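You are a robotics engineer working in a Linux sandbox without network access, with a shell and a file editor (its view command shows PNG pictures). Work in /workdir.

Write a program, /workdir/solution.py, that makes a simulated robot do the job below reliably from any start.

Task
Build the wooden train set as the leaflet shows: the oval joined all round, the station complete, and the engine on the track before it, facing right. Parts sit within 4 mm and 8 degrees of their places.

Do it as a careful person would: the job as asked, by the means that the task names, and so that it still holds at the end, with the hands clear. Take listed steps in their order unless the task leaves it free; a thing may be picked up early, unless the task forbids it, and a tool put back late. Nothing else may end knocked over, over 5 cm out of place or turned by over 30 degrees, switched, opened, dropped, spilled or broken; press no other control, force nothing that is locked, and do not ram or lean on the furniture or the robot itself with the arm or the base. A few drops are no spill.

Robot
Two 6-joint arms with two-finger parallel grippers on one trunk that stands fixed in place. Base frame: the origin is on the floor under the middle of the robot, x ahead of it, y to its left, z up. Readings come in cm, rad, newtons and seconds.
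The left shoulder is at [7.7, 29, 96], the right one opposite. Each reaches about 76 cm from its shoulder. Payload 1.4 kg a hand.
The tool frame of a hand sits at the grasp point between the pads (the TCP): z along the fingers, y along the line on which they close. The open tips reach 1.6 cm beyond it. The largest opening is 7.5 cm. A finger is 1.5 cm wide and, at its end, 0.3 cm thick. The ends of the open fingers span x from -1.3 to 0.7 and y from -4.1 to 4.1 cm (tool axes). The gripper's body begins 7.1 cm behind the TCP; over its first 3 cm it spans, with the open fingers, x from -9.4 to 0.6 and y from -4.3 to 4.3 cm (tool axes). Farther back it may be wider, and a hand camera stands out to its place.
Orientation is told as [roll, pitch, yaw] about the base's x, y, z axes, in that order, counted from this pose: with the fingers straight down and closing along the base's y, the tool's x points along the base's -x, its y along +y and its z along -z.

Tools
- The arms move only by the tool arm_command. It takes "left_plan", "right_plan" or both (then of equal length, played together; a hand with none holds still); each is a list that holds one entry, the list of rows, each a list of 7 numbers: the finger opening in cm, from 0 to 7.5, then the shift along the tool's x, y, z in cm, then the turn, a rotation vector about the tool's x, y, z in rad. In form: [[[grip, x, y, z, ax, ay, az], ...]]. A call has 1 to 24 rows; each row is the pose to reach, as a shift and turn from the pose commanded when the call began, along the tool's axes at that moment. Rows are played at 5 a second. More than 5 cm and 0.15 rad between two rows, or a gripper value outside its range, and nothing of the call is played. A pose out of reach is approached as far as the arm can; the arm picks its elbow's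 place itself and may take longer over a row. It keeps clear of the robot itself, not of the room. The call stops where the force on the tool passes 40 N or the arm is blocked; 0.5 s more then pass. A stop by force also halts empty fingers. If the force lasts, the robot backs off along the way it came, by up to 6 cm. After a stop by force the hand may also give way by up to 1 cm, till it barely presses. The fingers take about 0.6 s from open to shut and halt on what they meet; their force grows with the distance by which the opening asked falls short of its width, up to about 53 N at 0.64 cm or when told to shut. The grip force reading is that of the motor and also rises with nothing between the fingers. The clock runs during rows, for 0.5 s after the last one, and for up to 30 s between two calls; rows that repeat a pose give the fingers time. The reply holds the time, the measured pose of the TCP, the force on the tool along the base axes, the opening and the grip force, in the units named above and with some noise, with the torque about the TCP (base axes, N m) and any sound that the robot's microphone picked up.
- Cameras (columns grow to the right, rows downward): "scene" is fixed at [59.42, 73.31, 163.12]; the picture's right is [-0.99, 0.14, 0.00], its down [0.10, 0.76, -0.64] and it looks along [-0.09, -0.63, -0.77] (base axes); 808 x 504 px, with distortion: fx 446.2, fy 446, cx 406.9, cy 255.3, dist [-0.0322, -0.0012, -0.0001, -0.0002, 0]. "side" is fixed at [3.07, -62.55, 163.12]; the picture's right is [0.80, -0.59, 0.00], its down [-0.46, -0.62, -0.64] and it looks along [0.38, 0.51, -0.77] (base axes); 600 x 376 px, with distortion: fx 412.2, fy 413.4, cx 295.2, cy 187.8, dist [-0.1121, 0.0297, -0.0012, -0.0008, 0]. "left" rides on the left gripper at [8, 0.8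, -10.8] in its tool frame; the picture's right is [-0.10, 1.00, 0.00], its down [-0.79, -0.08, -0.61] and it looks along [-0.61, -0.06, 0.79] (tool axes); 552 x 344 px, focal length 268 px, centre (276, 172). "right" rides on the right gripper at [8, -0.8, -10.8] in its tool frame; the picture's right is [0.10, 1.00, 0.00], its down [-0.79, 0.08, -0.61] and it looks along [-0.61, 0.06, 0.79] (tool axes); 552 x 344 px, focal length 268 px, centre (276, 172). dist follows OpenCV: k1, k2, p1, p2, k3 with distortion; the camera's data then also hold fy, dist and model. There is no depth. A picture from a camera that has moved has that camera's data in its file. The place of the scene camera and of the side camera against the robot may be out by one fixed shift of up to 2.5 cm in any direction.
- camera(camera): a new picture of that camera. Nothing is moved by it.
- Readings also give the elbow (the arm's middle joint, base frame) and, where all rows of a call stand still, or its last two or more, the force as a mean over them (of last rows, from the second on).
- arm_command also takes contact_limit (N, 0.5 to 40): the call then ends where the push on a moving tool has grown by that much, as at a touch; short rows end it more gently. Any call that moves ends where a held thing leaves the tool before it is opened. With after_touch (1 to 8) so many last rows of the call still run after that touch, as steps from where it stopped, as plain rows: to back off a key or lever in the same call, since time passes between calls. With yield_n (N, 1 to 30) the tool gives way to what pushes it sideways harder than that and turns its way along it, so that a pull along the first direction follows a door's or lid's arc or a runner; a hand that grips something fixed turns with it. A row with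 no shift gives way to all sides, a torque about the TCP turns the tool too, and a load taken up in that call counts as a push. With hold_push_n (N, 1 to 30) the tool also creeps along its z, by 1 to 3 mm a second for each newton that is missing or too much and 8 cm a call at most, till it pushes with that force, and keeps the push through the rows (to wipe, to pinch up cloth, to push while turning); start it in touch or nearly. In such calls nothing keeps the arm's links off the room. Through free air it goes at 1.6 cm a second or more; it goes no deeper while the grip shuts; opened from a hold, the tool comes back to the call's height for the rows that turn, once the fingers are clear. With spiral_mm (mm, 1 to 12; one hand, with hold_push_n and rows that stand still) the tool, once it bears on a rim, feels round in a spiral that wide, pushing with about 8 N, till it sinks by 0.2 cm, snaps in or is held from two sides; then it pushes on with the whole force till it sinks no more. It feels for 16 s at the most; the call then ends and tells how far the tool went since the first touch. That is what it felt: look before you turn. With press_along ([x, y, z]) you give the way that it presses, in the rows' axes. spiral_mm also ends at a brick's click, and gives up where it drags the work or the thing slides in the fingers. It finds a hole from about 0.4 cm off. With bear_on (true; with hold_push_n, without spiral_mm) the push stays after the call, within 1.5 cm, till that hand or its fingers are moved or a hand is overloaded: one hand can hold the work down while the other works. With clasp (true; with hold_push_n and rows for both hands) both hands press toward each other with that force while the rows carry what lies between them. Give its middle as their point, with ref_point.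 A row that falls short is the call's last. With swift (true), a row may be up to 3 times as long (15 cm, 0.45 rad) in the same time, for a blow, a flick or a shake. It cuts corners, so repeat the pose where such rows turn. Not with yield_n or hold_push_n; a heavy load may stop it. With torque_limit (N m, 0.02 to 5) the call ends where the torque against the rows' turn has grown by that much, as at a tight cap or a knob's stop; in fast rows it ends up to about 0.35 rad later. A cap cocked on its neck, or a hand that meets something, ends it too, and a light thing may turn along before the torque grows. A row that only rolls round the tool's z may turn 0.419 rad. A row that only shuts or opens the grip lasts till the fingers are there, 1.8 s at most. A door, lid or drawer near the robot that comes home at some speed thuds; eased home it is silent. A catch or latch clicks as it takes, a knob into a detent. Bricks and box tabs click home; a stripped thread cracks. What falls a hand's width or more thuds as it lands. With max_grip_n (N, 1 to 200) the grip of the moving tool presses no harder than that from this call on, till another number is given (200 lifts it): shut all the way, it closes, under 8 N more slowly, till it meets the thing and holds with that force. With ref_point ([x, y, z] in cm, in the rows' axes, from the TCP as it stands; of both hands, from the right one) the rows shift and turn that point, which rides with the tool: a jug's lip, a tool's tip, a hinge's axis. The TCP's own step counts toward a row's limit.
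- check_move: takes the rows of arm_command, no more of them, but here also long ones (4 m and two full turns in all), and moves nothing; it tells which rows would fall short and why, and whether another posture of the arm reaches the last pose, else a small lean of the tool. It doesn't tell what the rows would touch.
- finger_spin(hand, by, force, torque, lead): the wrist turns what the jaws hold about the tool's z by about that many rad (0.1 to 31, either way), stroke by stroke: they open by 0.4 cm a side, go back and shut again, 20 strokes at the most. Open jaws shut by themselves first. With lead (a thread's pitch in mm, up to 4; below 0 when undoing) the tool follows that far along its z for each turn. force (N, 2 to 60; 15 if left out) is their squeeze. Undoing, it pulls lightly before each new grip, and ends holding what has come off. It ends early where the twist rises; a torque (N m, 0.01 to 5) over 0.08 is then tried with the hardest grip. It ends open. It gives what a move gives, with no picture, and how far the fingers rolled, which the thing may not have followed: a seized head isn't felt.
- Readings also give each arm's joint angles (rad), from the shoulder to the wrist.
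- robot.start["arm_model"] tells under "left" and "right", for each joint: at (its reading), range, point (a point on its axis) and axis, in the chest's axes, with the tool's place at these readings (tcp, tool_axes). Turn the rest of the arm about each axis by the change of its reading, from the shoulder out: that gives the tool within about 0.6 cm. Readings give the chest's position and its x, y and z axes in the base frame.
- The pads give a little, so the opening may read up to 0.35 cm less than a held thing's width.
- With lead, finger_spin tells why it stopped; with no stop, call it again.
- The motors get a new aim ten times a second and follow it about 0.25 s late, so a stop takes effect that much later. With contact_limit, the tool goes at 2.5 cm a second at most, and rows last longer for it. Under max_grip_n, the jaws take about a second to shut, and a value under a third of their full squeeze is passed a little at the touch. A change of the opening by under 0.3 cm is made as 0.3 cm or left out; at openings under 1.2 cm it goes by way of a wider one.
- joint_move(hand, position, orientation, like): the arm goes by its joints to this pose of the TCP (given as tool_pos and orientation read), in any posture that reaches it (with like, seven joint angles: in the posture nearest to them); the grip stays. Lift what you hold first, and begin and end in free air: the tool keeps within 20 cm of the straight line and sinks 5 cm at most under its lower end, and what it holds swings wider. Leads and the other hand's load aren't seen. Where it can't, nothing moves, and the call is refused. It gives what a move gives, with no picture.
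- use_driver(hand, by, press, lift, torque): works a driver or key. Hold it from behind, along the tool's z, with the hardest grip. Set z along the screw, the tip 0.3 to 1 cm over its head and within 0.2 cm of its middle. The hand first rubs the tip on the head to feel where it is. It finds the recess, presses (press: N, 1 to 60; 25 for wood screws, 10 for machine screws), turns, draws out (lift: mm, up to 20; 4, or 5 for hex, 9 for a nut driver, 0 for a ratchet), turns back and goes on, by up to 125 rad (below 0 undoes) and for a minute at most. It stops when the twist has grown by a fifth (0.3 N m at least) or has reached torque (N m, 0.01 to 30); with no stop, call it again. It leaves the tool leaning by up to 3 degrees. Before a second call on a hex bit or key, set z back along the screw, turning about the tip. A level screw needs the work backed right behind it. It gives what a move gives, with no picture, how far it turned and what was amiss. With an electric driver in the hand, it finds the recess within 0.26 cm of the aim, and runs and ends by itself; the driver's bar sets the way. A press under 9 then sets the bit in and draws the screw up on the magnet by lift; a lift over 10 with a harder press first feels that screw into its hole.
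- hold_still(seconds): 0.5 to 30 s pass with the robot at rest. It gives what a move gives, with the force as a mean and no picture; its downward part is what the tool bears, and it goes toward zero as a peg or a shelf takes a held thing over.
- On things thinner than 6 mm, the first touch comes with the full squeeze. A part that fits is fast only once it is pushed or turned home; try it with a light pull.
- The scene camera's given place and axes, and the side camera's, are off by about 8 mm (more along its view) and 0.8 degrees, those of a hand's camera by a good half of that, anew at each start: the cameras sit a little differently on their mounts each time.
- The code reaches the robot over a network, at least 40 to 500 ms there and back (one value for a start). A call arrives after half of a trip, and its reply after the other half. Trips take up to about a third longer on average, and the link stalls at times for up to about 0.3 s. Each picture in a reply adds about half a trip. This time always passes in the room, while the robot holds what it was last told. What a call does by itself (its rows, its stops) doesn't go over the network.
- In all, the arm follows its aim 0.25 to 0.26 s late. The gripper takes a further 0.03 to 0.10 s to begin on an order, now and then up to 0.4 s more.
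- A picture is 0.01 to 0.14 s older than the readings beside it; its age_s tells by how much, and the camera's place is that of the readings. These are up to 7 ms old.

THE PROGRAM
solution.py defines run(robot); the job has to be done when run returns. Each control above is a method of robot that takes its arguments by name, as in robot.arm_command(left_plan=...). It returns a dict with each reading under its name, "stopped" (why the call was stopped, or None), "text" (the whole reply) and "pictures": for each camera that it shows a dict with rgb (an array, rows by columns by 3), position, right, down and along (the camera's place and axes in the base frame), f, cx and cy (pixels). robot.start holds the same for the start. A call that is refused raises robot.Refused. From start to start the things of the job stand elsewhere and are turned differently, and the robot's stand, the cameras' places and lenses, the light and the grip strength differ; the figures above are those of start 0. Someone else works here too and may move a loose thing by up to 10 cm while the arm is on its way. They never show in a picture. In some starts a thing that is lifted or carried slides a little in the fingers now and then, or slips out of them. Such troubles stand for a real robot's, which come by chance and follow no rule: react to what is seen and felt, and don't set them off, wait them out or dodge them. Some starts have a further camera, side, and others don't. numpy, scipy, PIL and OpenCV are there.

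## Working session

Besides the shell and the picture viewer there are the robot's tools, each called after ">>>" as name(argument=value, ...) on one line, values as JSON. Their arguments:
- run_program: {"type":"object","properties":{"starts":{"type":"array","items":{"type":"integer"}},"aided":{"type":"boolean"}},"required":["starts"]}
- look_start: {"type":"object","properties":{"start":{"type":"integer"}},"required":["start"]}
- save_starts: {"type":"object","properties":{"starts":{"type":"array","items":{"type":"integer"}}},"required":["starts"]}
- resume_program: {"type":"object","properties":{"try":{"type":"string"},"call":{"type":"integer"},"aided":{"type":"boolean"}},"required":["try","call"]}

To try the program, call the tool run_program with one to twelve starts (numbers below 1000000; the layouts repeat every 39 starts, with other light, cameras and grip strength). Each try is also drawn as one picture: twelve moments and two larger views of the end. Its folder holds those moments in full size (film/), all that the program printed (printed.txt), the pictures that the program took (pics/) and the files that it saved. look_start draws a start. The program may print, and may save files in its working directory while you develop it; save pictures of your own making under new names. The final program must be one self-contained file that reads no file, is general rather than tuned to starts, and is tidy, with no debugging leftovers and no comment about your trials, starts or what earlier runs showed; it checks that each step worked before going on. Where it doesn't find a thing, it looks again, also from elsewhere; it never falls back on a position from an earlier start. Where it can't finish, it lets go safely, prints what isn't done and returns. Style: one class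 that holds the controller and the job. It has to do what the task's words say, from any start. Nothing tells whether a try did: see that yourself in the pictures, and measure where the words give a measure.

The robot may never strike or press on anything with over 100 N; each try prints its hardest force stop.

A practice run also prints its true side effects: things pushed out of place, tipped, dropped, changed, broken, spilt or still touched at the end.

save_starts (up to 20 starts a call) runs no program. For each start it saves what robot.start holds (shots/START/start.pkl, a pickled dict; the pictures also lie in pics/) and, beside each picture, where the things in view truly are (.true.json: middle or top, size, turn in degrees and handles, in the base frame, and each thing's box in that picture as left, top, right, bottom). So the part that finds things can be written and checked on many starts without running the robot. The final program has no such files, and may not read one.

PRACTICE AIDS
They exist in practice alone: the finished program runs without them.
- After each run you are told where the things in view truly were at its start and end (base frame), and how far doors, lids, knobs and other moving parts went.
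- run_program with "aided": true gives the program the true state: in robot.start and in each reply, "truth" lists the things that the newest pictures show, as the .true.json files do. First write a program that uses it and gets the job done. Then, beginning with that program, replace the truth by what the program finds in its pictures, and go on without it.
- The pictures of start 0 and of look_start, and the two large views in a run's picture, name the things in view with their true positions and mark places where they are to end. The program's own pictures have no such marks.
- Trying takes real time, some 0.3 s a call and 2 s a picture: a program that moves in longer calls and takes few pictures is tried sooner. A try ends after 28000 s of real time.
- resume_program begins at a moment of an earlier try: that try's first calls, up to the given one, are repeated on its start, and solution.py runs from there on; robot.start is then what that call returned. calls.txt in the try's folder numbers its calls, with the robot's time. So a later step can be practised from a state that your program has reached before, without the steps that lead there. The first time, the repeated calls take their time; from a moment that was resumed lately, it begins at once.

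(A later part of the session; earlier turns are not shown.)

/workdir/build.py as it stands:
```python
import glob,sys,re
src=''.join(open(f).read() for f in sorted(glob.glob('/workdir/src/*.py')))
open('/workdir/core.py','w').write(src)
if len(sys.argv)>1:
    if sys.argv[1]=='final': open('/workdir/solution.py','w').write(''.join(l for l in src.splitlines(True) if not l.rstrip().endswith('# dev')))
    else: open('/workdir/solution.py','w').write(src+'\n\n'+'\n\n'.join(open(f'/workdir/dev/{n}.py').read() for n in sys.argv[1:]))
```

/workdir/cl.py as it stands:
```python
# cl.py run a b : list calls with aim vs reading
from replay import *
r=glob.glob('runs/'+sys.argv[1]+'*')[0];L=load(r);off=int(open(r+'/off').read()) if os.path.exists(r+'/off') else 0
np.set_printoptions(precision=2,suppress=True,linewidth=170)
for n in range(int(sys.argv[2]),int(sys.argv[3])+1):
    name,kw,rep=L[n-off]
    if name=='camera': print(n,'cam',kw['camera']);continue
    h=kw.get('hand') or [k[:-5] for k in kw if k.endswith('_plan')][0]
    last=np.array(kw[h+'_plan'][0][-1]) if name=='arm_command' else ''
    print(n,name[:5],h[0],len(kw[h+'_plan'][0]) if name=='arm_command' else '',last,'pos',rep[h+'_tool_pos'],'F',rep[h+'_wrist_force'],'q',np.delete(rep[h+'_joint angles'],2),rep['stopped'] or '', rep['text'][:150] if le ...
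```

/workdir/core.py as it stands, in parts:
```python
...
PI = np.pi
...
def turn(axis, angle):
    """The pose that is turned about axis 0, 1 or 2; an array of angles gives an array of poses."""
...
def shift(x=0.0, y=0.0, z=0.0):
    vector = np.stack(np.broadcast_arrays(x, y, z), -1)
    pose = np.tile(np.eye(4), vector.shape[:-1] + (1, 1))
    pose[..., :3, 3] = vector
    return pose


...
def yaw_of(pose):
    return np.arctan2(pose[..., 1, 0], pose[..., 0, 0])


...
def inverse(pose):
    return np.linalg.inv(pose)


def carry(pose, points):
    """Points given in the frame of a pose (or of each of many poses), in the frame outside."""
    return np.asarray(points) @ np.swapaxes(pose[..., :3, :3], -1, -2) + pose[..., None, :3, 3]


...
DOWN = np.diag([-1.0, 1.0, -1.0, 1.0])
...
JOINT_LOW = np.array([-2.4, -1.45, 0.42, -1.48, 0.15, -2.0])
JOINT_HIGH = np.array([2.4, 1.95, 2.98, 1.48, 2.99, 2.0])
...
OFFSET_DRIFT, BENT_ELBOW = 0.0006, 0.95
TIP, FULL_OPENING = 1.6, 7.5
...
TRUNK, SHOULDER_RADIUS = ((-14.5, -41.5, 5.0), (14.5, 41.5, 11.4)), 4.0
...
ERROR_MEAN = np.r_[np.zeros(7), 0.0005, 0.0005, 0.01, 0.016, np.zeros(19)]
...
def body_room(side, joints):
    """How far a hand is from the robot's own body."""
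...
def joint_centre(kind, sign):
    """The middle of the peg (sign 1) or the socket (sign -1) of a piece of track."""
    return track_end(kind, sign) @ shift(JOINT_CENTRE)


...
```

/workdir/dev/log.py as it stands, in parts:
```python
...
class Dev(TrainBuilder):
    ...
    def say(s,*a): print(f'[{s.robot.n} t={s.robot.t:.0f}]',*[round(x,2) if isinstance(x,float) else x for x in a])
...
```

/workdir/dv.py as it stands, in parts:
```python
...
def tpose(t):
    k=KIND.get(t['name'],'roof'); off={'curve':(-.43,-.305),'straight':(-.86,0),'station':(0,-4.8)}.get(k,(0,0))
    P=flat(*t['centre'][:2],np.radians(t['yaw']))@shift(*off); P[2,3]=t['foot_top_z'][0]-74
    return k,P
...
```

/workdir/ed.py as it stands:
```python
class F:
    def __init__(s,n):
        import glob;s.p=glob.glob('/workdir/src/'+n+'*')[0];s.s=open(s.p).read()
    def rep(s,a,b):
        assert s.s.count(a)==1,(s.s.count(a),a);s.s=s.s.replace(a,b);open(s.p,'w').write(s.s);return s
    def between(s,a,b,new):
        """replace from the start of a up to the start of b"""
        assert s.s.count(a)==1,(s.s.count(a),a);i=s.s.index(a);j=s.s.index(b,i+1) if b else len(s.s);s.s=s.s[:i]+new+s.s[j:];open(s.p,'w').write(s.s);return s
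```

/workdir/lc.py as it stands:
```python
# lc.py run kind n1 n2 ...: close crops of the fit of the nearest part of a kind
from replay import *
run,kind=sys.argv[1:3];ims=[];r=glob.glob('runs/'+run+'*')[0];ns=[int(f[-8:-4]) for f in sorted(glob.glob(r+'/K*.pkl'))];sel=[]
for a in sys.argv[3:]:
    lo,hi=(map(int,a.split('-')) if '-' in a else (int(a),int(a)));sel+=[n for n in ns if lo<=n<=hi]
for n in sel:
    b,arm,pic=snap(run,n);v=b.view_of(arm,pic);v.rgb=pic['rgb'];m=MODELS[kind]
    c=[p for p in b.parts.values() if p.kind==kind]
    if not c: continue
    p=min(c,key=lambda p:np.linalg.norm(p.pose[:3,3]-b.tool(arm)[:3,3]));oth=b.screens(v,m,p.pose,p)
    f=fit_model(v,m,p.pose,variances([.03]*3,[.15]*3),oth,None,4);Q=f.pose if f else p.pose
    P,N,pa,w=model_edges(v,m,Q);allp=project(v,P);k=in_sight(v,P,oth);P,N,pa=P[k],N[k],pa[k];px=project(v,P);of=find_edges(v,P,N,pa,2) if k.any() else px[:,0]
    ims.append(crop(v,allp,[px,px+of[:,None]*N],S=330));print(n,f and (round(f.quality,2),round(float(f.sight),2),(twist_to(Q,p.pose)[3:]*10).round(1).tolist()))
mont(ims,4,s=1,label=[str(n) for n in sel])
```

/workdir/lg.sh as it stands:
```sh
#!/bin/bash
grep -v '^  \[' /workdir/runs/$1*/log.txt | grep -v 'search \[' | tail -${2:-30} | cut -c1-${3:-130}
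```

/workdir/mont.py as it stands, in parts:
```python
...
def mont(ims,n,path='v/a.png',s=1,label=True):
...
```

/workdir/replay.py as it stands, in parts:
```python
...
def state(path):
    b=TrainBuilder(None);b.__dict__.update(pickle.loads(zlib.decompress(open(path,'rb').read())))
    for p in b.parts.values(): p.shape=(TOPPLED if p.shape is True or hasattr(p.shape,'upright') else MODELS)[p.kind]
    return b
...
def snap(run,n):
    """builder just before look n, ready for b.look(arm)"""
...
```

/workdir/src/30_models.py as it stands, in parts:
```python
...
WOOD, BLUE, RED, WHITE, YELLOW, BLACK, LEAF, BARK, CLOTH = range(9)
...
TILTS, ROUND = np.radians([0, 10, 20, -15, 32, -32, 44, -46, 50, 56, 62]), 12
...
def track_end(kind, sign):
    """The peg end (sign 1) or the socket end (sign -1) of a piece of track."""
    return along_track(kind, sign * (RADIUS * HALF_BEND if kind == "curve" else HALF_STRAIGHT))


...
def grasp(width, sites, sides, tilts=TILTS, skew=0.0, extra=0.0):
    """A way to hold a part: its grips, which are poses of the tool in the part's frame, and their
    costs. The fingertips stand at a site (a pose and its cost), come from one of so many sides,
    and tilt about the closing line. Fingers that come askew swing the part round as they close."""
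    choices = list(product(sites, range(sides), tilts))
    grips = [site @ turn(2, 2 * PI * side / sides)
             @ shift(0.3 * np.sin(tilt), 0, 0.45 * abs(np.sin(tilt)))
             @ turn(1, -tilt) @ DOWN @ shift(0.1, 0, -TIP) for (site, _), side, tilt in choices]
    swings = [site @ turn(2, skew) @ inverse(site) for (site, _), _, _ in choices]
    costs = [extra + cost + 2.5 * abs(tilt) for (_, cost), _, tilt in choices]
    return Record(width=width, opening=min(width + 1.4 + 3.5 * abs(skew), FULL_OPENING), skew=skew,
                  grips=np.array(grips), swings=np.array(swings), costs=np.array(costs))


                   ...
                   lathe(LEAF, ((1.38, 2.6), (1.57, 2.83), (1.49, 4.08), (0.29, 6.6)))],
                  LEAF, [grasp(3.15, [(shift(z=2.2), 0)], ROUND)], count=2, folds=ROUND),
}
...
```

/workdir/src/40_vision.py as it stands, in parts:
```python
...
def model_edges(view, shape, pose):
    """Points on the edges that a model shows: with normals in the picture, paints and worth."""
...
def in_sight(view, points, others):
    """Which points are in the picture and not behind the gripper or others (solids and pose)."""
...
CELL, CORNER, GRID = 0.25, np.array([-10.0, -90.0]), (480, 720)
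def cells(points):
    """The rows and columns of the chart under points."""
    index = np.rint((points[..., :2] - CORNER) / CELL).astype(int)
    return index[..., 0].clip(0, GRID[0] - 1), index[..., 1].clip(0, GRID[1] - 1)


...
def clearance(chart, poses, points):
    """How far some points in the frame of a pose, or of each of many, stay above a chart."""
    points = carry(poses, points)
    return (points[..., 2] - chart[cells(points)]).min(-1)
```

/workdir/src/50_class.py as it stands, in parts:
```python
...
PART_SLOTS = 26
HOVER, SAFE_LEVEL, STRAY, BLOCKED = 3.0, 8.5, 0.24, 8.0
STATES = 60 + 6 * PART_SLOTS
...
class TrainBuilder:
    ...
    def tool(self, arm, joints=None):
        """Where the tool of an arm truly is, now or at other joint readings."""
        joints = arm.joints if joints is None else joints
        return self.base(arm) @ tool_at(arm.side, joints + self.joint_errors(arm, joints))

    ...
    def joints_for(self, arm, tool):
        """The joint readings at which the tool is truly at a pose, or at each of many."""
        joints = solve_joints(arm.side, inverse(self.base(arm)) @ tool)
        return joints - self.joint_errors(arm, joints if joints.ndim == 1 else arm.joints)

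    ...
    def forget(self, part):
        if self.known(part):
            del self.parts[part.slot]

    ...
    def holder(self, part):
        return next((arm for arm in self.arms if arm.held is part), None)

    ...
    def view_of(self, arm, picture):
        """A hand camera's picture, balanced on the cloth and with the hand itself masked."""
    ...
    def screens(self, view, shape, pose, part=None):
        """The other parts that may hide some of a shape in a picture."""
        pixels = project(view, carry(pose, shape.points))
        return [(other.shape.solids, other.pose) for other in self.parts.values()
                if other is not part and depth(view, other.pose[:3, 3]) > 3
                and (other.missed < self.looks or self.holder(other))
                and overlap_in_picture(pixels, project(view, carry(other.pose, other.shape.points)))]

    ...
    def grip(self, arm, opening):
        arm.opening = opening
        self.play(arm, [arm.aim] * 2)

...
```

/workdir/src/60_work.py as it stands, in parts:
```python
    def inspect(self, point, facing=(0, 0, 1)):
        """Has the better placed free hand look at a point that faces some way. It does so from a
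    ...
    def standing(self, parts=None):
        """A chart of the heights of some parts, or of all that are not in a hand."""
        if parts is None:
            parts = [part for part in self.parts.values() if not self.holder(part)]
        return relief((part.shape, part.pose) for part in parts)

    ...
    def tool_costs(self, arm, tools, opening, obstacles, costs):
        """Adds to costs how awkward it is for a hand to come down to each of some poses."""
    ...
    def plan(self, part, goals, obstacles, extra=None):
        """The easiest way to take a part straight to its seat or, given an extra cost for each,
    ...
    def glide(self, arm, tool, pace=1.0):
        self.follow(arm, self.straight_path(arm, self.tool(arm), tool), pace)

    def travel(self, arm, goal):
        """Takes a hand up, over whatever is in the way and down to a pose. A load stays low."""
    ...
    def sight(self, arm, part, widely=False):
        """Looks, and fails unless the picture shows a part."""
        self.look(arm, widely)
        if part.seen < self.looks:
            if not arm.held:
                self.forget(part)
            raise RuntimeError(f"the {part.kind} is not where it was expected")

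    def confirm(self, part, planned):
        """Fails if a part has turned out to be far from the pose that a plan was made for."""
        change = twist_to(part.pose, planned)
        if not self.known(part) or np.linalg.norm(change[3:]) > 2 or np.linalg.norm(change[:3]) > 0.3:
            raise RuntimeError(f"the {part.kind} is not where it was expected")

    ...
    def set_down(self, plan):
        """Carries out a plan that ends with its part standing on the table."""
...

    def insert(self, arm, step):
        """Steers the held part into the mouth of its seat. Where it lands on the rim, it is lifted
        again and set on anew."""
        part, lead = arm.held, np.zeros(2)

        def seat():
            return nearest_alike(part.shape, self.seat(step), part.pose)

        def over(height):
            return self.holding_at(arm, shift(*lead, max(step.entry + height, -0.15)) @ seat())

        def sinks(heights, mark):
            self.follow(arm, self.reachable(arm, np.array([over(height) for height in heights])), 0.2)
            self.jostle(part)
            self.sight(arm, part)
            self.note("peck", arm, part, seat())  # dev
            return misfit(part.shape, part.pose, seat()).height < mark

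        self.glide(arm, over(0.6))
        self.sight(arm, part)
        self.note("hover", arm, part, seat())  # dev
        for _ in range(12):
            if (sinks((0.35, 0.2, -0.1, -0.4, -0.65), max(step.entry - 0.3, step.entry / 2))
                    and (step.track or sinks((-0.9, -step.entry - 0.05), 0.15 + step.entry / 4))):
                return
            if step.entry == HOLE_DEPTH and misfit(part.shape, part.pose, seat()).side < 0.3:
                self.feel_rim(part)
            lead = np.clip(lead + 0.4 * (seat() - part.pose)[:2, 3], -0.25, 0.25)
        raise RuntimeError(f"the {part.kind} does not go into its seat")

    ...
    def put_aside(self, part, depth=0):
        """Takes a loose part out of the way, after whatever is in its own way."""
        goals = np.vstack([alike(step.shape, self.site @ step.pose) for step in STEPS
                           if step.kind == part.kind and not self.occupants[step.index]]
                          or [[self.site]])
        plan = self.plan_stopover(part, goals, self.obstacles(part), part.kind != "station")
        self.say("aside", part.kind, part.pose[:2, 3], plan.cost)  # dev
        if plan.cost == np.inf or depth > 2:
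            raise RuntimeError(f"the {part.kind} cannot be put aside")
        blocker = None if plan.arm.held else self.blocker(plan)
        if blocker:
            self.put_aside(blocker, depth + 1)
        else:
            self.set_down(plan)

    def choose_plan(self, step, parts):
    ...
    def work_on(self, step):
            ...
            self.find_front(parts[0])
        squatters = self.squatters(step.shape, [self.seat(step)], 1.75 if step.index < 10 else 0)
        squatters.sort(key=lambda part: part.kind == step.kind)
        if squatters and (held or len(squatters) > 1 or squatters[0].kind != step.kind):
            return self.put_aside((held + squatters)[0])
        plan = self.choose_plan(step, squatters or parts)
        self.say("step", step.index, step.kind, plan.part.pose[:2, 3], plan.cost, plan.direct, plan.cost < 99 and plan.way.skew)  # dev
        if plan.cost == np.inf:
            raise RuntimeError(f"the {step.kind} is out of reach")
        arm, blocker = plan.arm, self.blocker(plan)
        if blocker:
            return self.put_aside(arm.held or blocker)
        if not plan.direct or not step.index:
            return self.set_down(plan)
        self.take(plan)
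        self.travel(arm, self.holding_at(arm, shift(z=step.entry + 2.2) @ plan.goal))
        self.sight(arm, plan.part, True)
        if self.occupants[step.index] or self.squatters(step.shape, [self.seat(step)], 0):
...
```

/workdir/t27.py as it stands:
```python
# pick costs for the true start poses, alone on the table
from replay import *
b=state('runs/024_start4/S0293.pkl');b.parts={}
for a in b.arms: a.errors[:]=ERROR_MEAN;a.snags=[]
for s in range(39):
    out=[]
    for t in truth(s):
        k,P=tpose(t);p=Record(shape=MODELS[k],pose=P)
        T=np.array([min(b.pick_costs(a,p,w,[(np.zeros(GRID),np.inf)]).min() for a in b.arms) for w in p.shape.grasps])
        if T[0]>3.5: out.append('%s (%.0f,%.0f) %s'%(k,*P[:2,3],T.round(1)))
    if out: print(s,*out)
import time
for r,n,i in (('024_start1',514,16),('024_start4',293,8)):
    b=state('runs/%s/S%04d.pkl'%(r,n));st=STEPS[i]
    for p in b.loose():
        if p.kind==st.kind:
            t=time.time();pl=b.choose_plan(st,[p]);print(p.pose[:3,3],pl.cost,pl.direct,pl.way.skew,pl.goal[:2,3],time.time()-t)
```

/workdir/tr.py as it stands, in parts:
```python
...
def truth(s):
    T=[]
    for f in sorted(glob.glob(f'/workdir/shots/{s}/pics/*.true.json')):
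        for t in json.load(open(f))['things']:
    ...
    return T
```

```bash
cd /workdir && python3 build.py && python3 cl.py 027_start75 31 37 | cut -c1-260; python3 cl.py 027_start40 35 41 | cut -c1-200; python3 cl.py 027_start43 56 60 | cut -c1-200; grep -h "hardest\|force stop" runs/027*/printed.txt runs/027*/calls.txt | head
```

```text
31 arm_c l 3 [ 5.75 -0.54 -0.16  5.73  0.   -0.   -0.01] pos [36.49, 9.21, 78.34] F [-0.2, 0.1, 2.2] q [0.5  0.74 1.63 0.83 1.55 0.76]  
32 cam left
33 arm_c l 1 [ 5.75 -0.02  0.02  0.55 -0.    0.   -0.  ] pos [36.54, 9.31, 77.78] F [0.1, -0.8, 0.5] q [0.5  0.75 1.63 0.81 1.55 0.76]  
34 arm_c l 1 [ 5.75  0.01 -0.08  0.8   0.   -0.    0.  ] pos [36.53, 9.22, 77.02] F [0.3, -0.8, 1.7] q [0.5  0.77 1.64 0.79 1.54 0.76]  
35 arm_c l 2 [ 0.  0.  0.  0.  0. -0. -0.] pos [36.5, 9.19, 77.05] F [-1.6, 0.2, 0.8] q [0.5  0.77 1.64 0.79 1.54 0.76] stopped in row 1 (left hand): the force on the tool passed its limit at 40 N (the readings are from after the stop); the commanded pose is n
36 arm_c l 2 [ 5.44  0.    0.    0.    0.   -0.   -0.  ] pos [36.58, 9.21, 77.03] F [-0.1, 0.1, -0.7] q [0.5  0.77 1.64 0.79 1.55 0.76]  
37 arm_c l 4 [ 5.44  0.26  0.14 -9.01  0.01 -0.01  0.  ] pos [36.61, 9.34, 85.74] F [-3.8, 2.6, -1.1] q [0.5  0.62 1.52 1.06 1.55 0.76]  
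35 cam left
36 arm_c l 1 [ 5.75 -0.1  -0.12  0.44  0.   -0.   -0.  ] pos [44.26, 6.49, 77.88] F [4.7, -1.9, -0.6] q [0.5  0.98 1.19 0.92 1.55 0.47]  
37 arm_c l 1 [ 5.75 -0.12 -0.02 -0.43  0.   -0.01 -0.  ] pos [44.41, 6.56, 77.87] F [1.2, -1.0, -0.7] q [0.49 0.98 1.19 0.92 1.55 0.48]  
38 arm_c l 1 [ 5.75  0.35  0.12  1.32 -0.01  0.01  0.  ] pos [44.28, 6.42, 77.46] F [-7.8, 4.1, 4.4] q [0.5  0.98 1.2  0.9  1.54 0.48]  
39 arm_c l 1 [ 5.75 -0.22  0.01 -0.1   0.   -0.01  0.  ] pos [44.38, 6.51, 77.51] F [1.4, -1.6, 3.5] q [0.49 0.98 1.2  0.9  1.54 0.48]  
40 arm_c l 1 [ 5.75  0.1  -0.05  0.04 -0.    0.    0.  ] pos [44.35, 6.47, 77.51] F [2.9, -1.8, 2.0] q [0.5  0.98 1.2  0.9  1.54 0.48]  
41 arm_c l 2 [ 0.  0.  0.  0. -0. -0.  0.] pos [44.42, 6.49, 77.51] F [2.1, -2.0, 3.3] q [0.5  0.98 1.2  0.9  1.54 0.47]  
56 arm_c l 1 [ 5.75  0.14 -0.01  0.5  -0.    0.   -0.  ] pos [39.97, 16.37, 77.62] F [0.1, 0.2, 1.0] q [ 0.46  0.7   1.73  0.72  1.55 -0.84]  
57 arm_c l 1 [ 5.75 -0.22  0.21 -0.35 -0.01 -0.01 -0.  ] pos [40.1, 16.43, 77.69] F [1.9, -1.3, 0.3] q [ 0.46  0.7   1.73  0.72  1.55 -0.84]  
58 arm_c l 1 [ 5.75  0.1  -0.29  1.15  0.01  0.01  0.  ] pos [40.06, 16.39, 76.88] F [-1.2, 1.3, 1.4] q [ 0.46  0.71  1.73  0.7   1.55 -0.84]  
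59 arm_c l 2 [ 0.  0.  0.  0. -0. -0. -0.] pos [40.05, 16.37, 76.86] F [-3.9, 0.7, 0.9] q [ 0.46  0.72  1.73  0.7   1.55 -0.84]  
60 arm_c l 3 [ 0.   -0.24  0.23 -3.63 -0.01 -0.01  0.  ] pos [40.0, 16.47, 79.5] F [2.0, -0.7, -3.0] q [ 0.46  0.66  1.71  0.78  1.55 -0.84]  
```

```bash
cd /workdir && cp -r src src_v3 && python3 t27.py | head -30 && python3 - <<'E'
from ed import F
F('20').rep('''    costs = (0.06 / np.minimum(room, body / 16).clip(0.025) + (0.4 - body).clip(0)
             + 2 * (BENT_ELBOW - joints[..., 2]).clip(0))
    return np.where((room > 0.05) & (body > -0.5), costs, np.inf)''','''    costs = 0.06 / np.minimum(room, body / 16).clip(0.025) + 2 * (BENT_ELBOW - joints[..., 2]).clip(0)
    return np.where((room > 0.05) & (body > BODY_GAP), costs, np.inf)''').rep('''TRUNK, SHOULDER_RADIUS = ((-14.5, -41.5, 5.0), (14.5, 41.5, 11.4)), 4.0''','''TRUNK, SHOULDER_RADIUS, BODY_GAP = ((-14.5, -41.5, 5.0), (14.5, 41.5, 11.4)), 4.0, 0.3''')
F('60').rep('for height in (0, HOVER):','for height in (0, 1.5):').rep('''        """Joint readings for poses of the tool, or as near to them as the arm gets."""
        return np.clip(self.joints_for(arm, tools), JOINT_LOW + 0.02, JOINT_HIGH - 0.02)''','''        """Joint readings for poses of the tool, or as near to them as the arm and the trunk allow."""
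        joints = self.joints_for(arm, shift(np.arange(0, 6, 0.25)[:, None]) @ tools)
        first = np.minimum(body_room(arm.side, joints), BODY_GAP).argmax(0)
        return np.clip(joints[first, np.arange(len(tools))], JOINT_LOW + 0.02, JOINT_HIGH - 0.02)''')
E
python3 build.py; echo; python3 t27.py | head -30; ./lg.sh 027_start44 24 170
```

```text
0 tree (80,45) [inf]
4 curve (63,39) [4.7 6.2 4.4 inf 4.4 6.  5.  8.5] curve (21,36) [7.8 8.5 6.2 7.1 5.4 5.6 9.2 9.4]
5 curve (18,-22) [ inf  inf  inf  inf 12.3  inf  inf  inf]
6 curve (72,39) [inf inf inf 5.5 inf 5.2 inf 6.7]
10 curve (22,-12) [4.2 5.7 4.1 4.8 4.2 4.4 4.7 5. ]
13 curve (77,-12) [inf inf inf inf inf inf inf inf]
20 curve (61,41) [4.7 6.2 5.1 4.4 inf 4.8 5.7 4.8]
22 curve (66,-13) [inf 7.6 4.8 inf 4.9 inf 5.3 inf]
26 curve (66,23) [inf inf 9.2 7.3 5.8 5.2 8.2 6.3]
27 curve (64,48) [inf inf 5.7 inf 6.4 inf 5.3 inf]
31 curve (19,41) [4.9 5.7 5.  7.1 4.6 5.9 inf inf]
33 curve (64,38) [inf inf 5.4 5.1 inf inf 5.9 5.5]
36 straight (21,-30) [ 8.5 10.   9.7  5.5  7.3  4.7  6.8  4.9]
[61.861 55.961  0.   ] 6.477497308017338 False -0.65 [49.649 39.598] 0.2426302433013916
[20.375 36.077  0.001] 6.92502913375454 False -0.5 [28.388 46.302] 0.27285170555114746
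[63.055 38.962  0.   ] 7.415413124942073 False 0.5 [42.403 45.615] 0.23195886611938477

0 tree (80,45) [inf]
4 curve (63,39) [4.6 6.1 4.4 inf 4.4 6.  5.  8.1] curve (21,36) [inf 7.6 5.8 6.4 5.3 5.5 inf inf]
5 curve (18,-22) [inf inf inf inf inf inf inf inf]
6 curve (72,39) [inf inf inf 5.5 inf 5.2 inf 6.6]
10 curve (22,-12) [4.2 5.7 4.1 4.8 4.2 4.4 4.7 5. ]
13 curve (77,-12) [inf inf inf inf inf inf inf inf]
20 curve (61,41) [4.6 6.1 5.1 4.4 inf 4.8 5.6 4.8]
22 curve (66,-13) [inf 7.6 4.8 inf 4.9 inf 5.3 inf]
26 curve (66,23) [inf inf 9.2 7.2 5.8 5.2 8.  6.3]
27 curve (64,48) [inf inf 5.6 inf 6.3 inf 5.3 inf]
31 curve (19,41) [4.1 5.6 4.9 6.5 4.6 5.7 inf inf]
33 curve (64,38) [inf inf 5.4 5.  inf inf 5.9 5.5]
36 straight (21,-30) [inf inf inf 5.5 7.3 4.7 6.6 4.9]
[61.861 55.961  0.   ] 6.459841060223107 False -0.65 [49.649 39.598] 0.22186732292175293
[20.375 36.077  0.001] 6.8174760723088115 False -0.5 [28.388 46.302] 0.227769136428833
[63.055 38.962  0.   ] 7.403627740029882 False 0.5 [42.403 45.615] 0.2186133861541748
[87 t=150] step 1 curve [ 36.22 -20.78] 1.18 True 0.0
[110 t=177] step 2 curve [ 28.74 -22.16] 0.69 True 0.0
[136 t=200] step 3 curve [46.18 -9.13] 0.76 True 0.0
[158 t=219] step 4 curve [38.4  38.69] 1.77 True 0.0
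[191 t=264] doubt 5 [ 20.74 -32.93   0.  ]
[193 t=267] step 5 straight [ 20.75 -32.89] 3.47 False 0.0
[210 t=283] step 5 straight [ 34.96 -38.43] 1.48 True 0.0
[233 t=311] step 6 curve [24.56 20.16] 1.18 True 0.0
[259 t=337] step 7 curve [23.68 40.88] 1.31 True 0.0
[279 t=356] step 8 curve [50.33 29.14] 1.1 False 0.0
[295 t=375] step 8 curve [49.56 29.95] 0.5 True 0.0
[317 t=401] step 9 curve [ 18.21 -22.14] 14.11 False -0.5
Trying again: the right arm was stopped: None
[324 t=410] step 9 curve [ 18.2  -22.14] inf True False
Trying again: the curve is out of reach
[327 t=412] step 9 curve [ 18.2  -22.14] inf True False
Trying again: the curve is out of reach
[327 t=412] step 9 curve [ 18.2  -22.14] inf True False
Trying again: the curve is out of reach
[327 t=412] step 9 curve [ 18.2  -22.14] inf True False
Trying again: the curve is out of reach
[327 t=412] step 9 curve [ 18.2  -22.14] inf True False
Trying again: the curve is out of reach
[328 t=417] END sta 0.0/0.0/0, cur 1.0/0.1/0, cur 0.9/0.1/0, cur 0.7/0.2/0, cur 0.7/0.1/0, str 0.9/0.1/0, cur 0.5/0.1/0, cur 1.3/0.0/0, cur 0.5/0.0/0, CURVE, ENGINE, SIGN
```

```bash
cd /workdir && cat > t32.py <<'E'
from replay import *
from PIL import Image
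b=state('runs/024_start4/S0293.pkl');b.parts={}
for a in b.arms: a.errors[:]=ERROR_MEAN;a.snags=[]
for s,(x,y) in ((0,(80,45)),(5,(18,-22)),(13,(77,-12))):
    k,P=min((tpose(t) for t in truth(s)),key=lambda kp:np.hypot(*(kp[1][:2,3]-[x,y])))
    print(s,k,P[:2,3],np.degrees(yaw_of(P)))
    if k=='curve':
        for name,Q in (('peg',P@joint_centre(k,1)),('pegend',P@track_end(k,1)),('sockend',P@track_end(k,-1)),('sock',P@joint_centre(k,-1))):
            print('  ',name,Q[:2,3],np.linalg.norm(Q[:2,3]-[6,-30]).round(1))
# max reach of closed fingertips at a height
rng=np.random.default_rng(0);arm=b.arms[1]
for h in (1.2,3.5,5):
  for r in (70,71,72,73,74,75,76,77):
    yaw,tilt,lean,roll=rng.uniform((-.3,.6,-.01,-2),(.3,1.5,.01,2),(6000,4)).T
    T=shift(6+r,-30,h)@turn(2,yaw)@turn(1,-tilt)@turn(2,roll)@DOWN@shift(z=-TIP)
    c=b.tool_costs(arm,T,0,[(np.full(GRID,0.25),np.inf)],0.0);i=c.argmin()
    if c[i]<np.inf: print(h,r,c[i].round(1),np.degrees([yaw[i],tilt[i],roll[i]]).round(),np.isfinite(c).sum())
mont([np.array(Image.open(f'shots/{s}/pics/000_scene.png').convert('RGB'))[100:450,100:700] for s in (0,5,13)],2,s=1,label=['0','5','13'])
E
python3 t32.py; ls shots/0/pics
```

```text
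0 tree [80.4 44.9] -61.0
5 curve [ 17.858 -22.132] -98.0
   peg [ 18.367 -27.141] 12.7
   pegend [ 18.079 -26.027] 12.7
   sockend [ 19.144 -18.448] 17.5
   sock [ 18.561 -19.439] 16.4
13 curve [ 76.599 -12.269] 126.0
   peg [72.754 -9.019] 70.0
   pegend [73.734 -9.62 ] 70.7
   sockend [ 78.233 -15.812] 73.6
   sock [ 77.965 -14.694] 73.6
1.2 70 0.2 [15. 61. 61.] 1287
1.2 71 0.2 [-16.  63. -64.] 943
1.2 72 0.2 [-13.  65. -71.] 693
1.2 73 0.3 [-10.  65. -80.] 452
1.2 74 0.7 [10. 65. 88.] 249
1.2 75 1.4 [14. 64. 90.] 70
1.2 76 2.8 [-15.  65. -90.] 1
3.5 70 0.2 [14. 63. 64.] 2500
3.5 71 0.2 [15. 66. 56.] 2263
3.5 72 0.2 [11. 69. 58.] 1864
3.5 73 0.2 [15. 70. 72.] 1439
3.5 74 0.2 [14. 72. 75.] 1069
3.5 75 0.5 [15. 77. 80.] 684
3.5 76 1.2 [13. 77. 87.] 358
3.5 77 2.4 [13. 77. 84.] 56
5 70 0.2 [-15.  65. -58.] 3239
5 71 0.2 [16. 67. 64.] 2905
5 72 0.2 [13. 72. 50.] 2472
5 73 0.2 [-13.  74. -58.] 2144
5 74 0.2 [-13.  74. -71.] 1761
5 75 0.4 [-13.  78. -83.] 1131
5 76 0.9 [14. 79. 82.] 731
5 77 1.8 [-14.  78. -89.] 281
000_left.json
000_left.png
000_left.true.json
000_right.json
000_right.png
000_right.true.json
000_scene.json
000_scene.png
000_scene.true.json
000_side.json
000_side.png
000_side.true.json
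```

View /workdir/v/a.png

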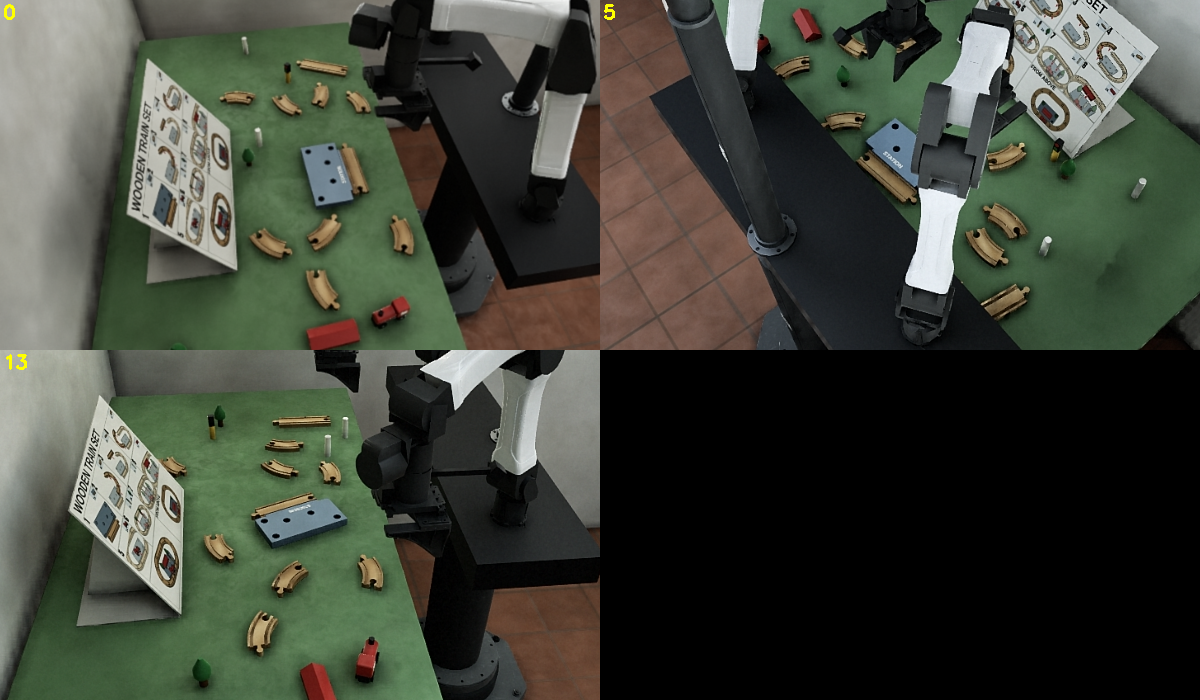

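```bash
cd /workdir && python3 - <<'E'
from ed import F
f=F('30')
f.rep('''                  grips=np.array(grips), swings=np.array(swings), costs=np.array(costs))''','''                  grips=np.array(grips), swings=np.array(swings), costs=np.array(costs),
                  sites=np.array([site[:3, 3] for site, _ in sites]))''')
f.rep('''                  LEAF, [grasp(3.15, [(shift(z=2.2), 0)], ROUND)], count=2, folds=ROUND),''','''                  LEAF, [grasp(3.15, [(shift(z=2.2), 0)], ROUND)] + [
                      grasp(width, [(shift(z=z), 0)], ROUND, np.radians([64, 67, 70, 73]), 0, z)
                      for width, z in ((3.1, 3.6), (2.7, 4.4), (2.1, 5.0))],
                  count=2, folds=ROUND),''')
f=F('60')
f.rep('''    def insert(self''','''    def drag(self, part):
        """Draws a part that no grip reaches to an easier place, with shut fingers on its top."""
        obstacles, best = self.obstacles(part), Record(cost=np.inf)
        obstacles.append((np.full(GRID, 0.7), np.inf))
        points = carry(part.pose, part.shape.grasps[0].sites)
        points[:, 2] = self.standing([part])[cells(points)]
        ways = DRAG * turn(2, np.arange(24) * PI / 12)[:, :3, 0]
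        swept = [shift(*share * ways.T) @ part.pose for share in (0.35, 0.7, 1)]
        crowding = sum(np.where(clearance(chart, poses, part.shape.sole) < -0.1, price, 0)
                       for (chart, price), poses in product(obstacles[:-1], swept))
        for arm in self.arms:
            ease = np.linalg.norm((points.mean(0) + ways)[:, :2] - (38, 20 * arm.side), axis=1)
            way = ways[(ease + crowding).argmin()]
            yaw, tilt, roll = self.random.uniform((-PI, 0, -PI), (PI, 1.3, PI), (20000, 3)).T
            tools = (shift(*self.random.choice(points, len(yaw)).T) @ turn(2, yaw) @ turn(1, -tilt)
                     @ turn(2, roll) @ shift(z=0.3) @ DOWN @ shift(z=-TIP))
            costs = self.tool_costs(arm, tools, 0.0, obstacles, tilt + crowding.min())
            costs = self.tool_costs(arm, shift(*way) @ tools, 0.0, obstacles, costs)
            if costs.min() < best.cost:
                best = Record(cost=costs.min(), arm=arm, way=way, tool=tools[costs.argmin()])
        self.say("drag", part.kind, best.cost, best.cost < 99 and best.way)  # dev
        if best.cost == np.inf:
            self.forget(part)
            raise RuntimeError(f"the {part.kind} is out of reach")
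        arm, planned, touch = best.arm, part.pose.copy(), inverse(part.pose) @ best.tool
        self.grip(arm, 0.0)
        self.travel(arm, shift(z=HOVER) @ best.tool)
        self.sight(arm, part)
        self.confirm(part, planned)
        for height, pace in ((0.6, 1.0), (-0.7, 0.3)):
            self.glide(arm, shift(z=height) @ part.pose @ touch, pace)
        self.glide(arm, shift(*best.way - (0, 0, 0.7)) @ part.pose @ touch, 0.2)
        self.glide(arm, shift(z=HOVER) @ self.tool(arm), 0.4)
        self.forget(part)
        self.inspect(points.mean(0) + 0.7 * best.way)

    def insert(self''')
f.rep('''        if plan.cost == np.inf or depth > 2:
            raise RuntimeError(f"the {part.kind} cannot be put aside")
        blocker = None if plan.arm.held else self.blocker(plan)
        if blocker:
            self.put_aside(blocker, depth + 1)
        else:
            self.set_down(plan)
''','''        if plan.cost == np.inf and not self.holder(part):
            return self.drag(part)
        if plan.cost == np.inf or depth > 2:
            raise RuntimeError(f"the {part.kind} cannot be put aside")
        blocker = None if plan.arm.held else self.blocker(plan)
        return self.put_aside(blocker, depth + 1) if blocker else self.set_down(plan)
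''')
f.rep('''            raise RuntimeError(f"the {step.kind} is out of reach")
        arm, blocker''','''            return self.put_aside(plan.part)
        arm, blocker''')
F('50').rep('HOVER, SAFE_LEVEL, STRAY, BLOCKED = 3.0, 8.5, 0.24, 8.0','HOVER, SAFE_LEVEL, DRAG, STRAY, BLOCKED = 3.0, 8.5, 7.0, 0.24, 8.0')
E
python3 build.py; python3 t27.py | head -3; ls runs/027_start44/S*; ls runs/024_start0/S* | tail -5; ./lg.sh 024_start0 12; cat resume.txt; cat dev/exp.py
```

```text
0 tree (80,45) [inf inf inf inf]
4 curve (63,39) [4.6 6.1 4.4 inf 4.4 6.  5.  8.1] curve (21,36) [inf 7.6 5.8 6.4 5.3 5.5 inf inf]
5 curve (18,-22) [inf inf inf inf inf inf inf inf]
runs/027_start44/S0071.pkl
runs/027_start44/S0087.pkl
runs/027_start44/S0110.pkl
runs/027_start44/S0136.pkl
runs/027_start44/S0158.pkl
runs/027_start44/S0182.pkl
runs/027_start44/S0191.pkl
runs/027_start44/S0193.pkl
runs/027_start44/S0210.pkl
runs/027_start44/S0233.pkl
runs/027_start44/S0259.pkl
runs/027_start44/S0279.pkl
runs/027_start44/S0295.pkl
runs/027_start44/S0317.pkl
runs/027_start44/S0324.pkl
runs/027_start44/S0327.pkl
runs/027_start44/S0328.pkl
runs/024_start0/S0437.pkl
runs/024_start0/S0440.pkl
runs/024_start0/S0443.pkl
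runs/024_start0/S0446.pkl
runs/024_start0/S0447.pkl
Trying again: the tree is out of reach
[440 t=531] step 13 tree [80.93 46.35] inf True
Trying again: the tree is out of reach
[443 t=534] step 13 tree [80.92 46.35] inf True
Trying again: the tree is out of reach
[446 t=536] step 13 tree [80.92 46.35] inf True
Trying again: the tree is out of reach
[446 t=536] step 13 tree [80.92 46.35] inf True
Trying again: the tree is out of reach
[446 t=536] step 13 tree [80.92 46.35] inf True
Trying again: the tree is out of reach
[447 t=542] END sta 0.0/0.0/0, cur 0.7/0.0/1, cur 0.9/0.0/0, cur 1.0/0.0/0, cur 0.4/0.1/0, str 1.0/0.1/0, cur 0.9/-0.1/1, cur 0.5/
/workdir/runs/020_start9/S0439.pkl
def run(robot):
    r=robot.camera(camera='right')
    for t in r['truth']:
        if t['name'] in ('toy station','toy signal','toy tree'): print(t)
```

```bash
cd /workdir && python3 - <<'E'
from ed import F
f=F('30')
f.rep('''                  LEAF, [grasp(3.15, [(shift(z=2.2), 0)], ROUND)] + [
                      grasp(width, [(shift(z=z), 0)], ROUND, np.radians([64, 67, 70, 73]), 0, z)
                      for width, z in ((3.1, 3.6), (2.7, 4.4), (2.1, 5.0))],
                  count=2, folds=ROUND),''','''                  LEAF, [grasp(3.15, [(shift(z=2.2), 0)], ROUND)], count=2, folds=ROUND),''')
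f=F('60')
f.rep('''            tools = (shift(*self.random.choice(points, len(yaw)).T) @ turn(2, yaw) @ turn(1, -tilt)
                     @ turn(2, roll) @ shift(z=0.3) @ DOWN @ shift(z=-TIP))
''','''            tools = (shift(*self.random.choice(points, len(yaw)).T) @ turn(2, yaw)
                     @ shift(0.4 * tilt, 0, 0.3) @ turn(1, -tilt) @ turn(2, roll) @ DOWN
                     @ shift(z=-TIP))
''').rep('uniform((-PI, 0, -PI), (PI, 1.3, PI), (20000, 3))','uniform((-PI, 0, -PI), (PI, 1.45, PI), (40000, 3))')
E
python3 build.py rec log main; echo /workdir/runs/027_start44/S0317.pkl > resume.txt
```

```text
(no output)
```

>>> resume_program(try="027_start44", call=317)

```text
start 44: the program ran to its end; ended at 730 s after 270 calls; force stops 0; side effects: none; picture: runs/029_start44/film.png
truly, at the start (base frame, cm): toy station middle [27.8, 3.3, 74.9], turned -84.0 degrees; curved track middle [46.6, -9.3, 74.6], turned -11.0 degrees; curved track middle [35.6, -20.5, 74.6], turned 94.0 degrees; curved track middle [28.7, -22.7, 74.6], turned -92.0 degrees; curved track middle [18.1, -22.6, 74.6], turned -98.0 degrees; straight track middle [21.2, -33.0, 74.6], turned -8.0 degrees; curved track middle [51.3, 28.9, 74.6], turned -14.0 degrees; curved track middle [39.3, 38.0, 74.6], turned -85.0 degrees; curved track middle [24.4, 20.2, 74.6], turned 147.0 degrees; curved track middle [23.8, 40.6, 74.6], turned 169.0 degrees; toy engine middle [19.9, 49.4, 76.6], turned 17.0 degrees; roof post middle [61.4, -32.8, 77.0], turned 86.0 degrees; roof post middle [36.8, -30.2, 77.0], turned -65.0 degrees; toy signal middle [54.5, -15.8, 77.5], turned -85.0 degrees; toy tree middle [30.9, 29.2, 77.3], turned 59.0 degrees; toy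 tree middle [53.2, -20.5, 77.3], turned -100.0 degrees
truly, at the end (base frame, cm): toy station middle [30.7, 4.3, 74.9], turned -89.0 degrees; curved track middle [40.3, -11.6, 74.6], turned 23.0 degrees; curved track middle [27.2, -7.1, 74.6], turned -67.0 degrees; curved track middle [32.8, -12.0, 74.6], turned -22.0 degrees; curved track middle [26.6, 14.9, 74.6], turned -112.0 degrees; straight track middle [46.0, 5.4, 74.6], turned 91.0 degrees; curved track middle [31.6, 20.5, 74.6], turned -157.0 degrees; curved track middle [45.4, -6.0, 74.6], turned 68.0 degrees; curved track middle [44.7, 15.9, 74.6], turned 113.0 degrees; curved track middle [39.2, 20.9, 74.6], turned 158.0 degrees; toy engine middle [25.8, 4.2, 77.5], turned -90.0 degrees; roof post middle [61.4, -32.8, 77.0], turned 86.0 degrees; roof post middle [36.4, -20.1, 77.0], turned 14.0 degrees; toy signal middle [29.9, -3.3, 78.0], turned -89.0 degrees; toy tree middle [35.7, 11.9, 77.8], turned 26.0 degrees; toy tree middle [36.0, -3.1, 77.8], turned -80.0 degrees
7 retries;  [587 t=730] END sta 0.0/0.0/0, cur 1.0/0.1/0, cur 1.0/0.0/0, cur 0.6/0.0/0, cur 0.9/-0.1/0, str 1.1/-0.1/0, cur 1.4/-0.2/1, cur 2.5/-0.1/0, cur 1.7/-0.1/0, cur 1.6/0.1/0, eng 0.6/0.2/1, sig 1.3/-0.3/0, tre 4.0/-1.9/0, tre 1.9/-0.9/0, POST, POST, ROOF
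```

```bash
cd /workdir && grep -v 'search \[' runs/029_start44/log.txt | cut -c1-130 | awk '/drag/{c=3} /step 1[345]|Trying|aside/{c=14} c>0{print;c--}' | head -90
```

```text
[317 t=0] aside curve [ 18.21 -22.14] inf
[317 t=0] drag curve 1.58 [7. 0. 0.]
[327 t=417] doubt 9 [ 22.37 -21.7    0.  ]
[329 t=420] step 9 curve [ 22.36 -21.68] 4.71 False 0.0
Trying again: the engine is not where it was expected
[384 t=491] step 10 engine [17.41 54.83] 1.57 True 0.0
  [390] grip engine l d=[ 0.7  0.5 -0. ] rot=[ 0.1 -0.   0.1] q=0.93 w=4.18
  [393] lifted engine l d=[1.9 0.8 0.7] rot=[ 0.2 -0.3  0.4] q=0.96 w=2.7
  [398] hover engine l d=[-0.8  0.2  8.2] rot=[ 0.1  0.3 -0.1] q=0.83 w=2.7
  [400] peck engine l d=[-1.   0.6 -0.4] rot=[-0.1  0.2 -0.1] q=0.83 w=2.7
  [402] peck engine l d=[-0.5  0.   0.4] rot=[-0.2  0.2 -0.1] q=0.82 w=2.7
  [405] after engine l d=[-0.2  0.4 -0.5] rot=[ 0.7 -0.3 -0.8] q=0.78 w=3.82
[405 t=512] step 11 signal [ 54.75 -15.41] 6.21 False 0.5
[406 t=516] travel hits 1.32
  [416] grip signal r d=[ 0.3 -0.1 -1.3] rot=[-0.1 -0.   0.1] q=0.82 w=4.64
  [419] lifted signal r d=[ 2.2 -3.7 -1.4] rot=[-0.1  0.3  0.6] q=1.00 w=1.37
  [422] down signal r d=[-0.8 -1.3 -0.3] rot=[-0.2 -0.1 -0.1] q=0.96 w=1.37
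[425 t=536] step 11 signal [ 47.71 -22.33] 0.5 True 0.0
[469 t=584] step 13 tree [ 53.56 -20.05] 1.67 True 0.0
  [477] grip tree r d=[0.7 0.4 0.7] rot=[ 0.1 -0.  -0.1] q=0.73 w=4.61
  [480] lifted tree r d=[ 0.2 -1.1 -0.7] rot=[-0.6  0.1 -0. ] q=0.91 w=3.02
[480 t=600] travel hits 1.32
  [484] hover tree r d=[-2.2 -1.7 17.3] rot=[-0.5  0.2  0. ] q=0.93 w=3.02
  [486] peck tree r d=[-2.4 -1.1 10.5] rot=[-0.2  0.1  0. ] q=0.96 w=3.02
  [488] peck tree r d=[ 0.1 -0.8 10.6] rot=[-0.1  0.1  0. ] q=0.97 w=3.02
  [490] peck tree r d=[-0.2 -1.4  4.2] rot=[-0.3  0.4  0. ] q=0.95 w=3.02
  [492] peck tree r d=[ 0.8 -0.4  0.4] rot=[-0.1  0.   0. ] q=0.93 w=3.02
  [495] after tree r d=[ 3.9 -4.8 -3.6] rot=[-8.2 -5.1  0. ] q=0.87 w=4.1
[495 t=615] doubt 13 [36.41 -3.37  0.14]
[498 t=622] doubt 13 [36.44 -3.37  0.15]
[501 t=631] step 14 post [ 37.22 -30.09] 0.43 True 0.0
  [509] grip post r d=[ 1.  -0.3  0.9] rot=[ 0.1 -0.2 -0. ] q=0.96 w=2.92
  [512] lifted post r d=[ 0.7 -1.   0.3] rot=[-0.5 -0.4  0. ] q=0.90 w=1.37
  [516] hover post r d=[-0.1 -2.1 16.5] rot=[-0.1  0.1  0. ] q=1.00 w=1.37
  [518] peck post r d=[ 0.6 -0.9  6.5] rot=[ 0.  0. -0.] q=1.00 w=1.37
Trying again: the post is not where it was expected
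[523 t=655] step 14 post [31.73  7.43] 0.31 True 0.0
  [528] hover post r d=[-1.1 -1.4 18. ] rot=[-0.3  0.2  0. ] q=1.00 w=1.37
  [530] peck post r d=[-0.6 -0.6  6.8] rot=[-0.1  0.1  0. ] q=1.00 w=1.37
Trying again: the post is not where it was expected
[535 t=669] step 14 post [31.68  7.53] 0.35 True 0.0
  [539] hover post r d=[-0.2  0.5 19.9] rot=[ 0.  -0.1 -0. ] q=1.00 w=1.37
  [541] peck post r d=[-0.2 -0.7  7.4] rot=[ 0.1 -0.2 -0. ] q=1.00 w=1.37
Trying again: the post is not where it was expected
[546 t=681] step 14 post [31.74  7.48] 0.36 True 0.0
  [551] hover post r d=[ 0.7 -0.4 19.2] rot=[ 0.  -0.1 -0. ] q=1.00 w=1.37
  [553] peck post r d=[0.2 0.3 8.6] rot=[ 0.3 -0.2  0. ] q=0.97 w=1.37
Trying again: the post is not where it was expected
[558 t=695] step 14 post [31.65  7.34] 0.39 True 0.0
  [562] hover post r d=[-1.6 -0.8 18.4] rot=[-0.1  0.2  0. ] q=1.00 w=1.37
  [564] peck post r d=[-0.6  0.4  7.3] rot=[ 0.1  0.1 -0. ] q=0.93 w=1.37
Trying again: the post is not where it was expected
[569 t=706] step 14 post [31.72  7.5 ] 0.59 True 0.0
  [573] hover post r d=[-0.8 -1.7 18.8] rot=[-0.3  0.  -0. ] q=0.98 w=1.37
  [575] peck post r d=[-0.2 -0.8  5.9] rot=[-0.3 -0.1  0. ] q=1.00 w=1.37
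Trying again: the post is not where it was expected
[580 t=719] aside post [31.75  7.48] 1.1
  [583] down post r d=[-1.7  0.6 -0.5] rot=[-0.2  0.2  0.2] q=1.00 w=1.37
[587 t=730] END sta 0.0/0.0/0, cur 1.0/0.1/0, cur 1.0/0.0/0, cur 0.6/0.0/0, cur 0.9/-0.1/0, str 1.1/-0.1/0, cur 1.4/-0.2/1, cur 2.
```

```bash
cd /workdir && cat > t33.py <<'E'
from replay import *
b,arm,pic=snap('029_start44',520);v=b.view_of(arm,pic);p=arm.held
oth=b.screens(v,p.shape,p.pose,p);P=model_edges(v,p.shape,p.pose)[0]
print(in_sight(v,P,oth).mean(),in_sight(v,P,[]).mean(),len(P))
E
python3 t33.py; python3 lc.py 029_start44 post 512-521
```

```text
0.24175824175824176 0.5274725274725275 91
512 (np.float64(0.88), 0.53, [0.7, -0.7, 0.8])
514 (np.float64(0.98), 0.53, [-0.4, 0.1, 0.2])
516 (np.float64(1.0), 0.53, [-0.2, 0.1, 0.3])
518 (np.float64(1.0), 0.31, [-0.3, -0.0, 0.2])
520 (np.float64(1.0), 0.24, [0.0, -0.1, 0.1])
```

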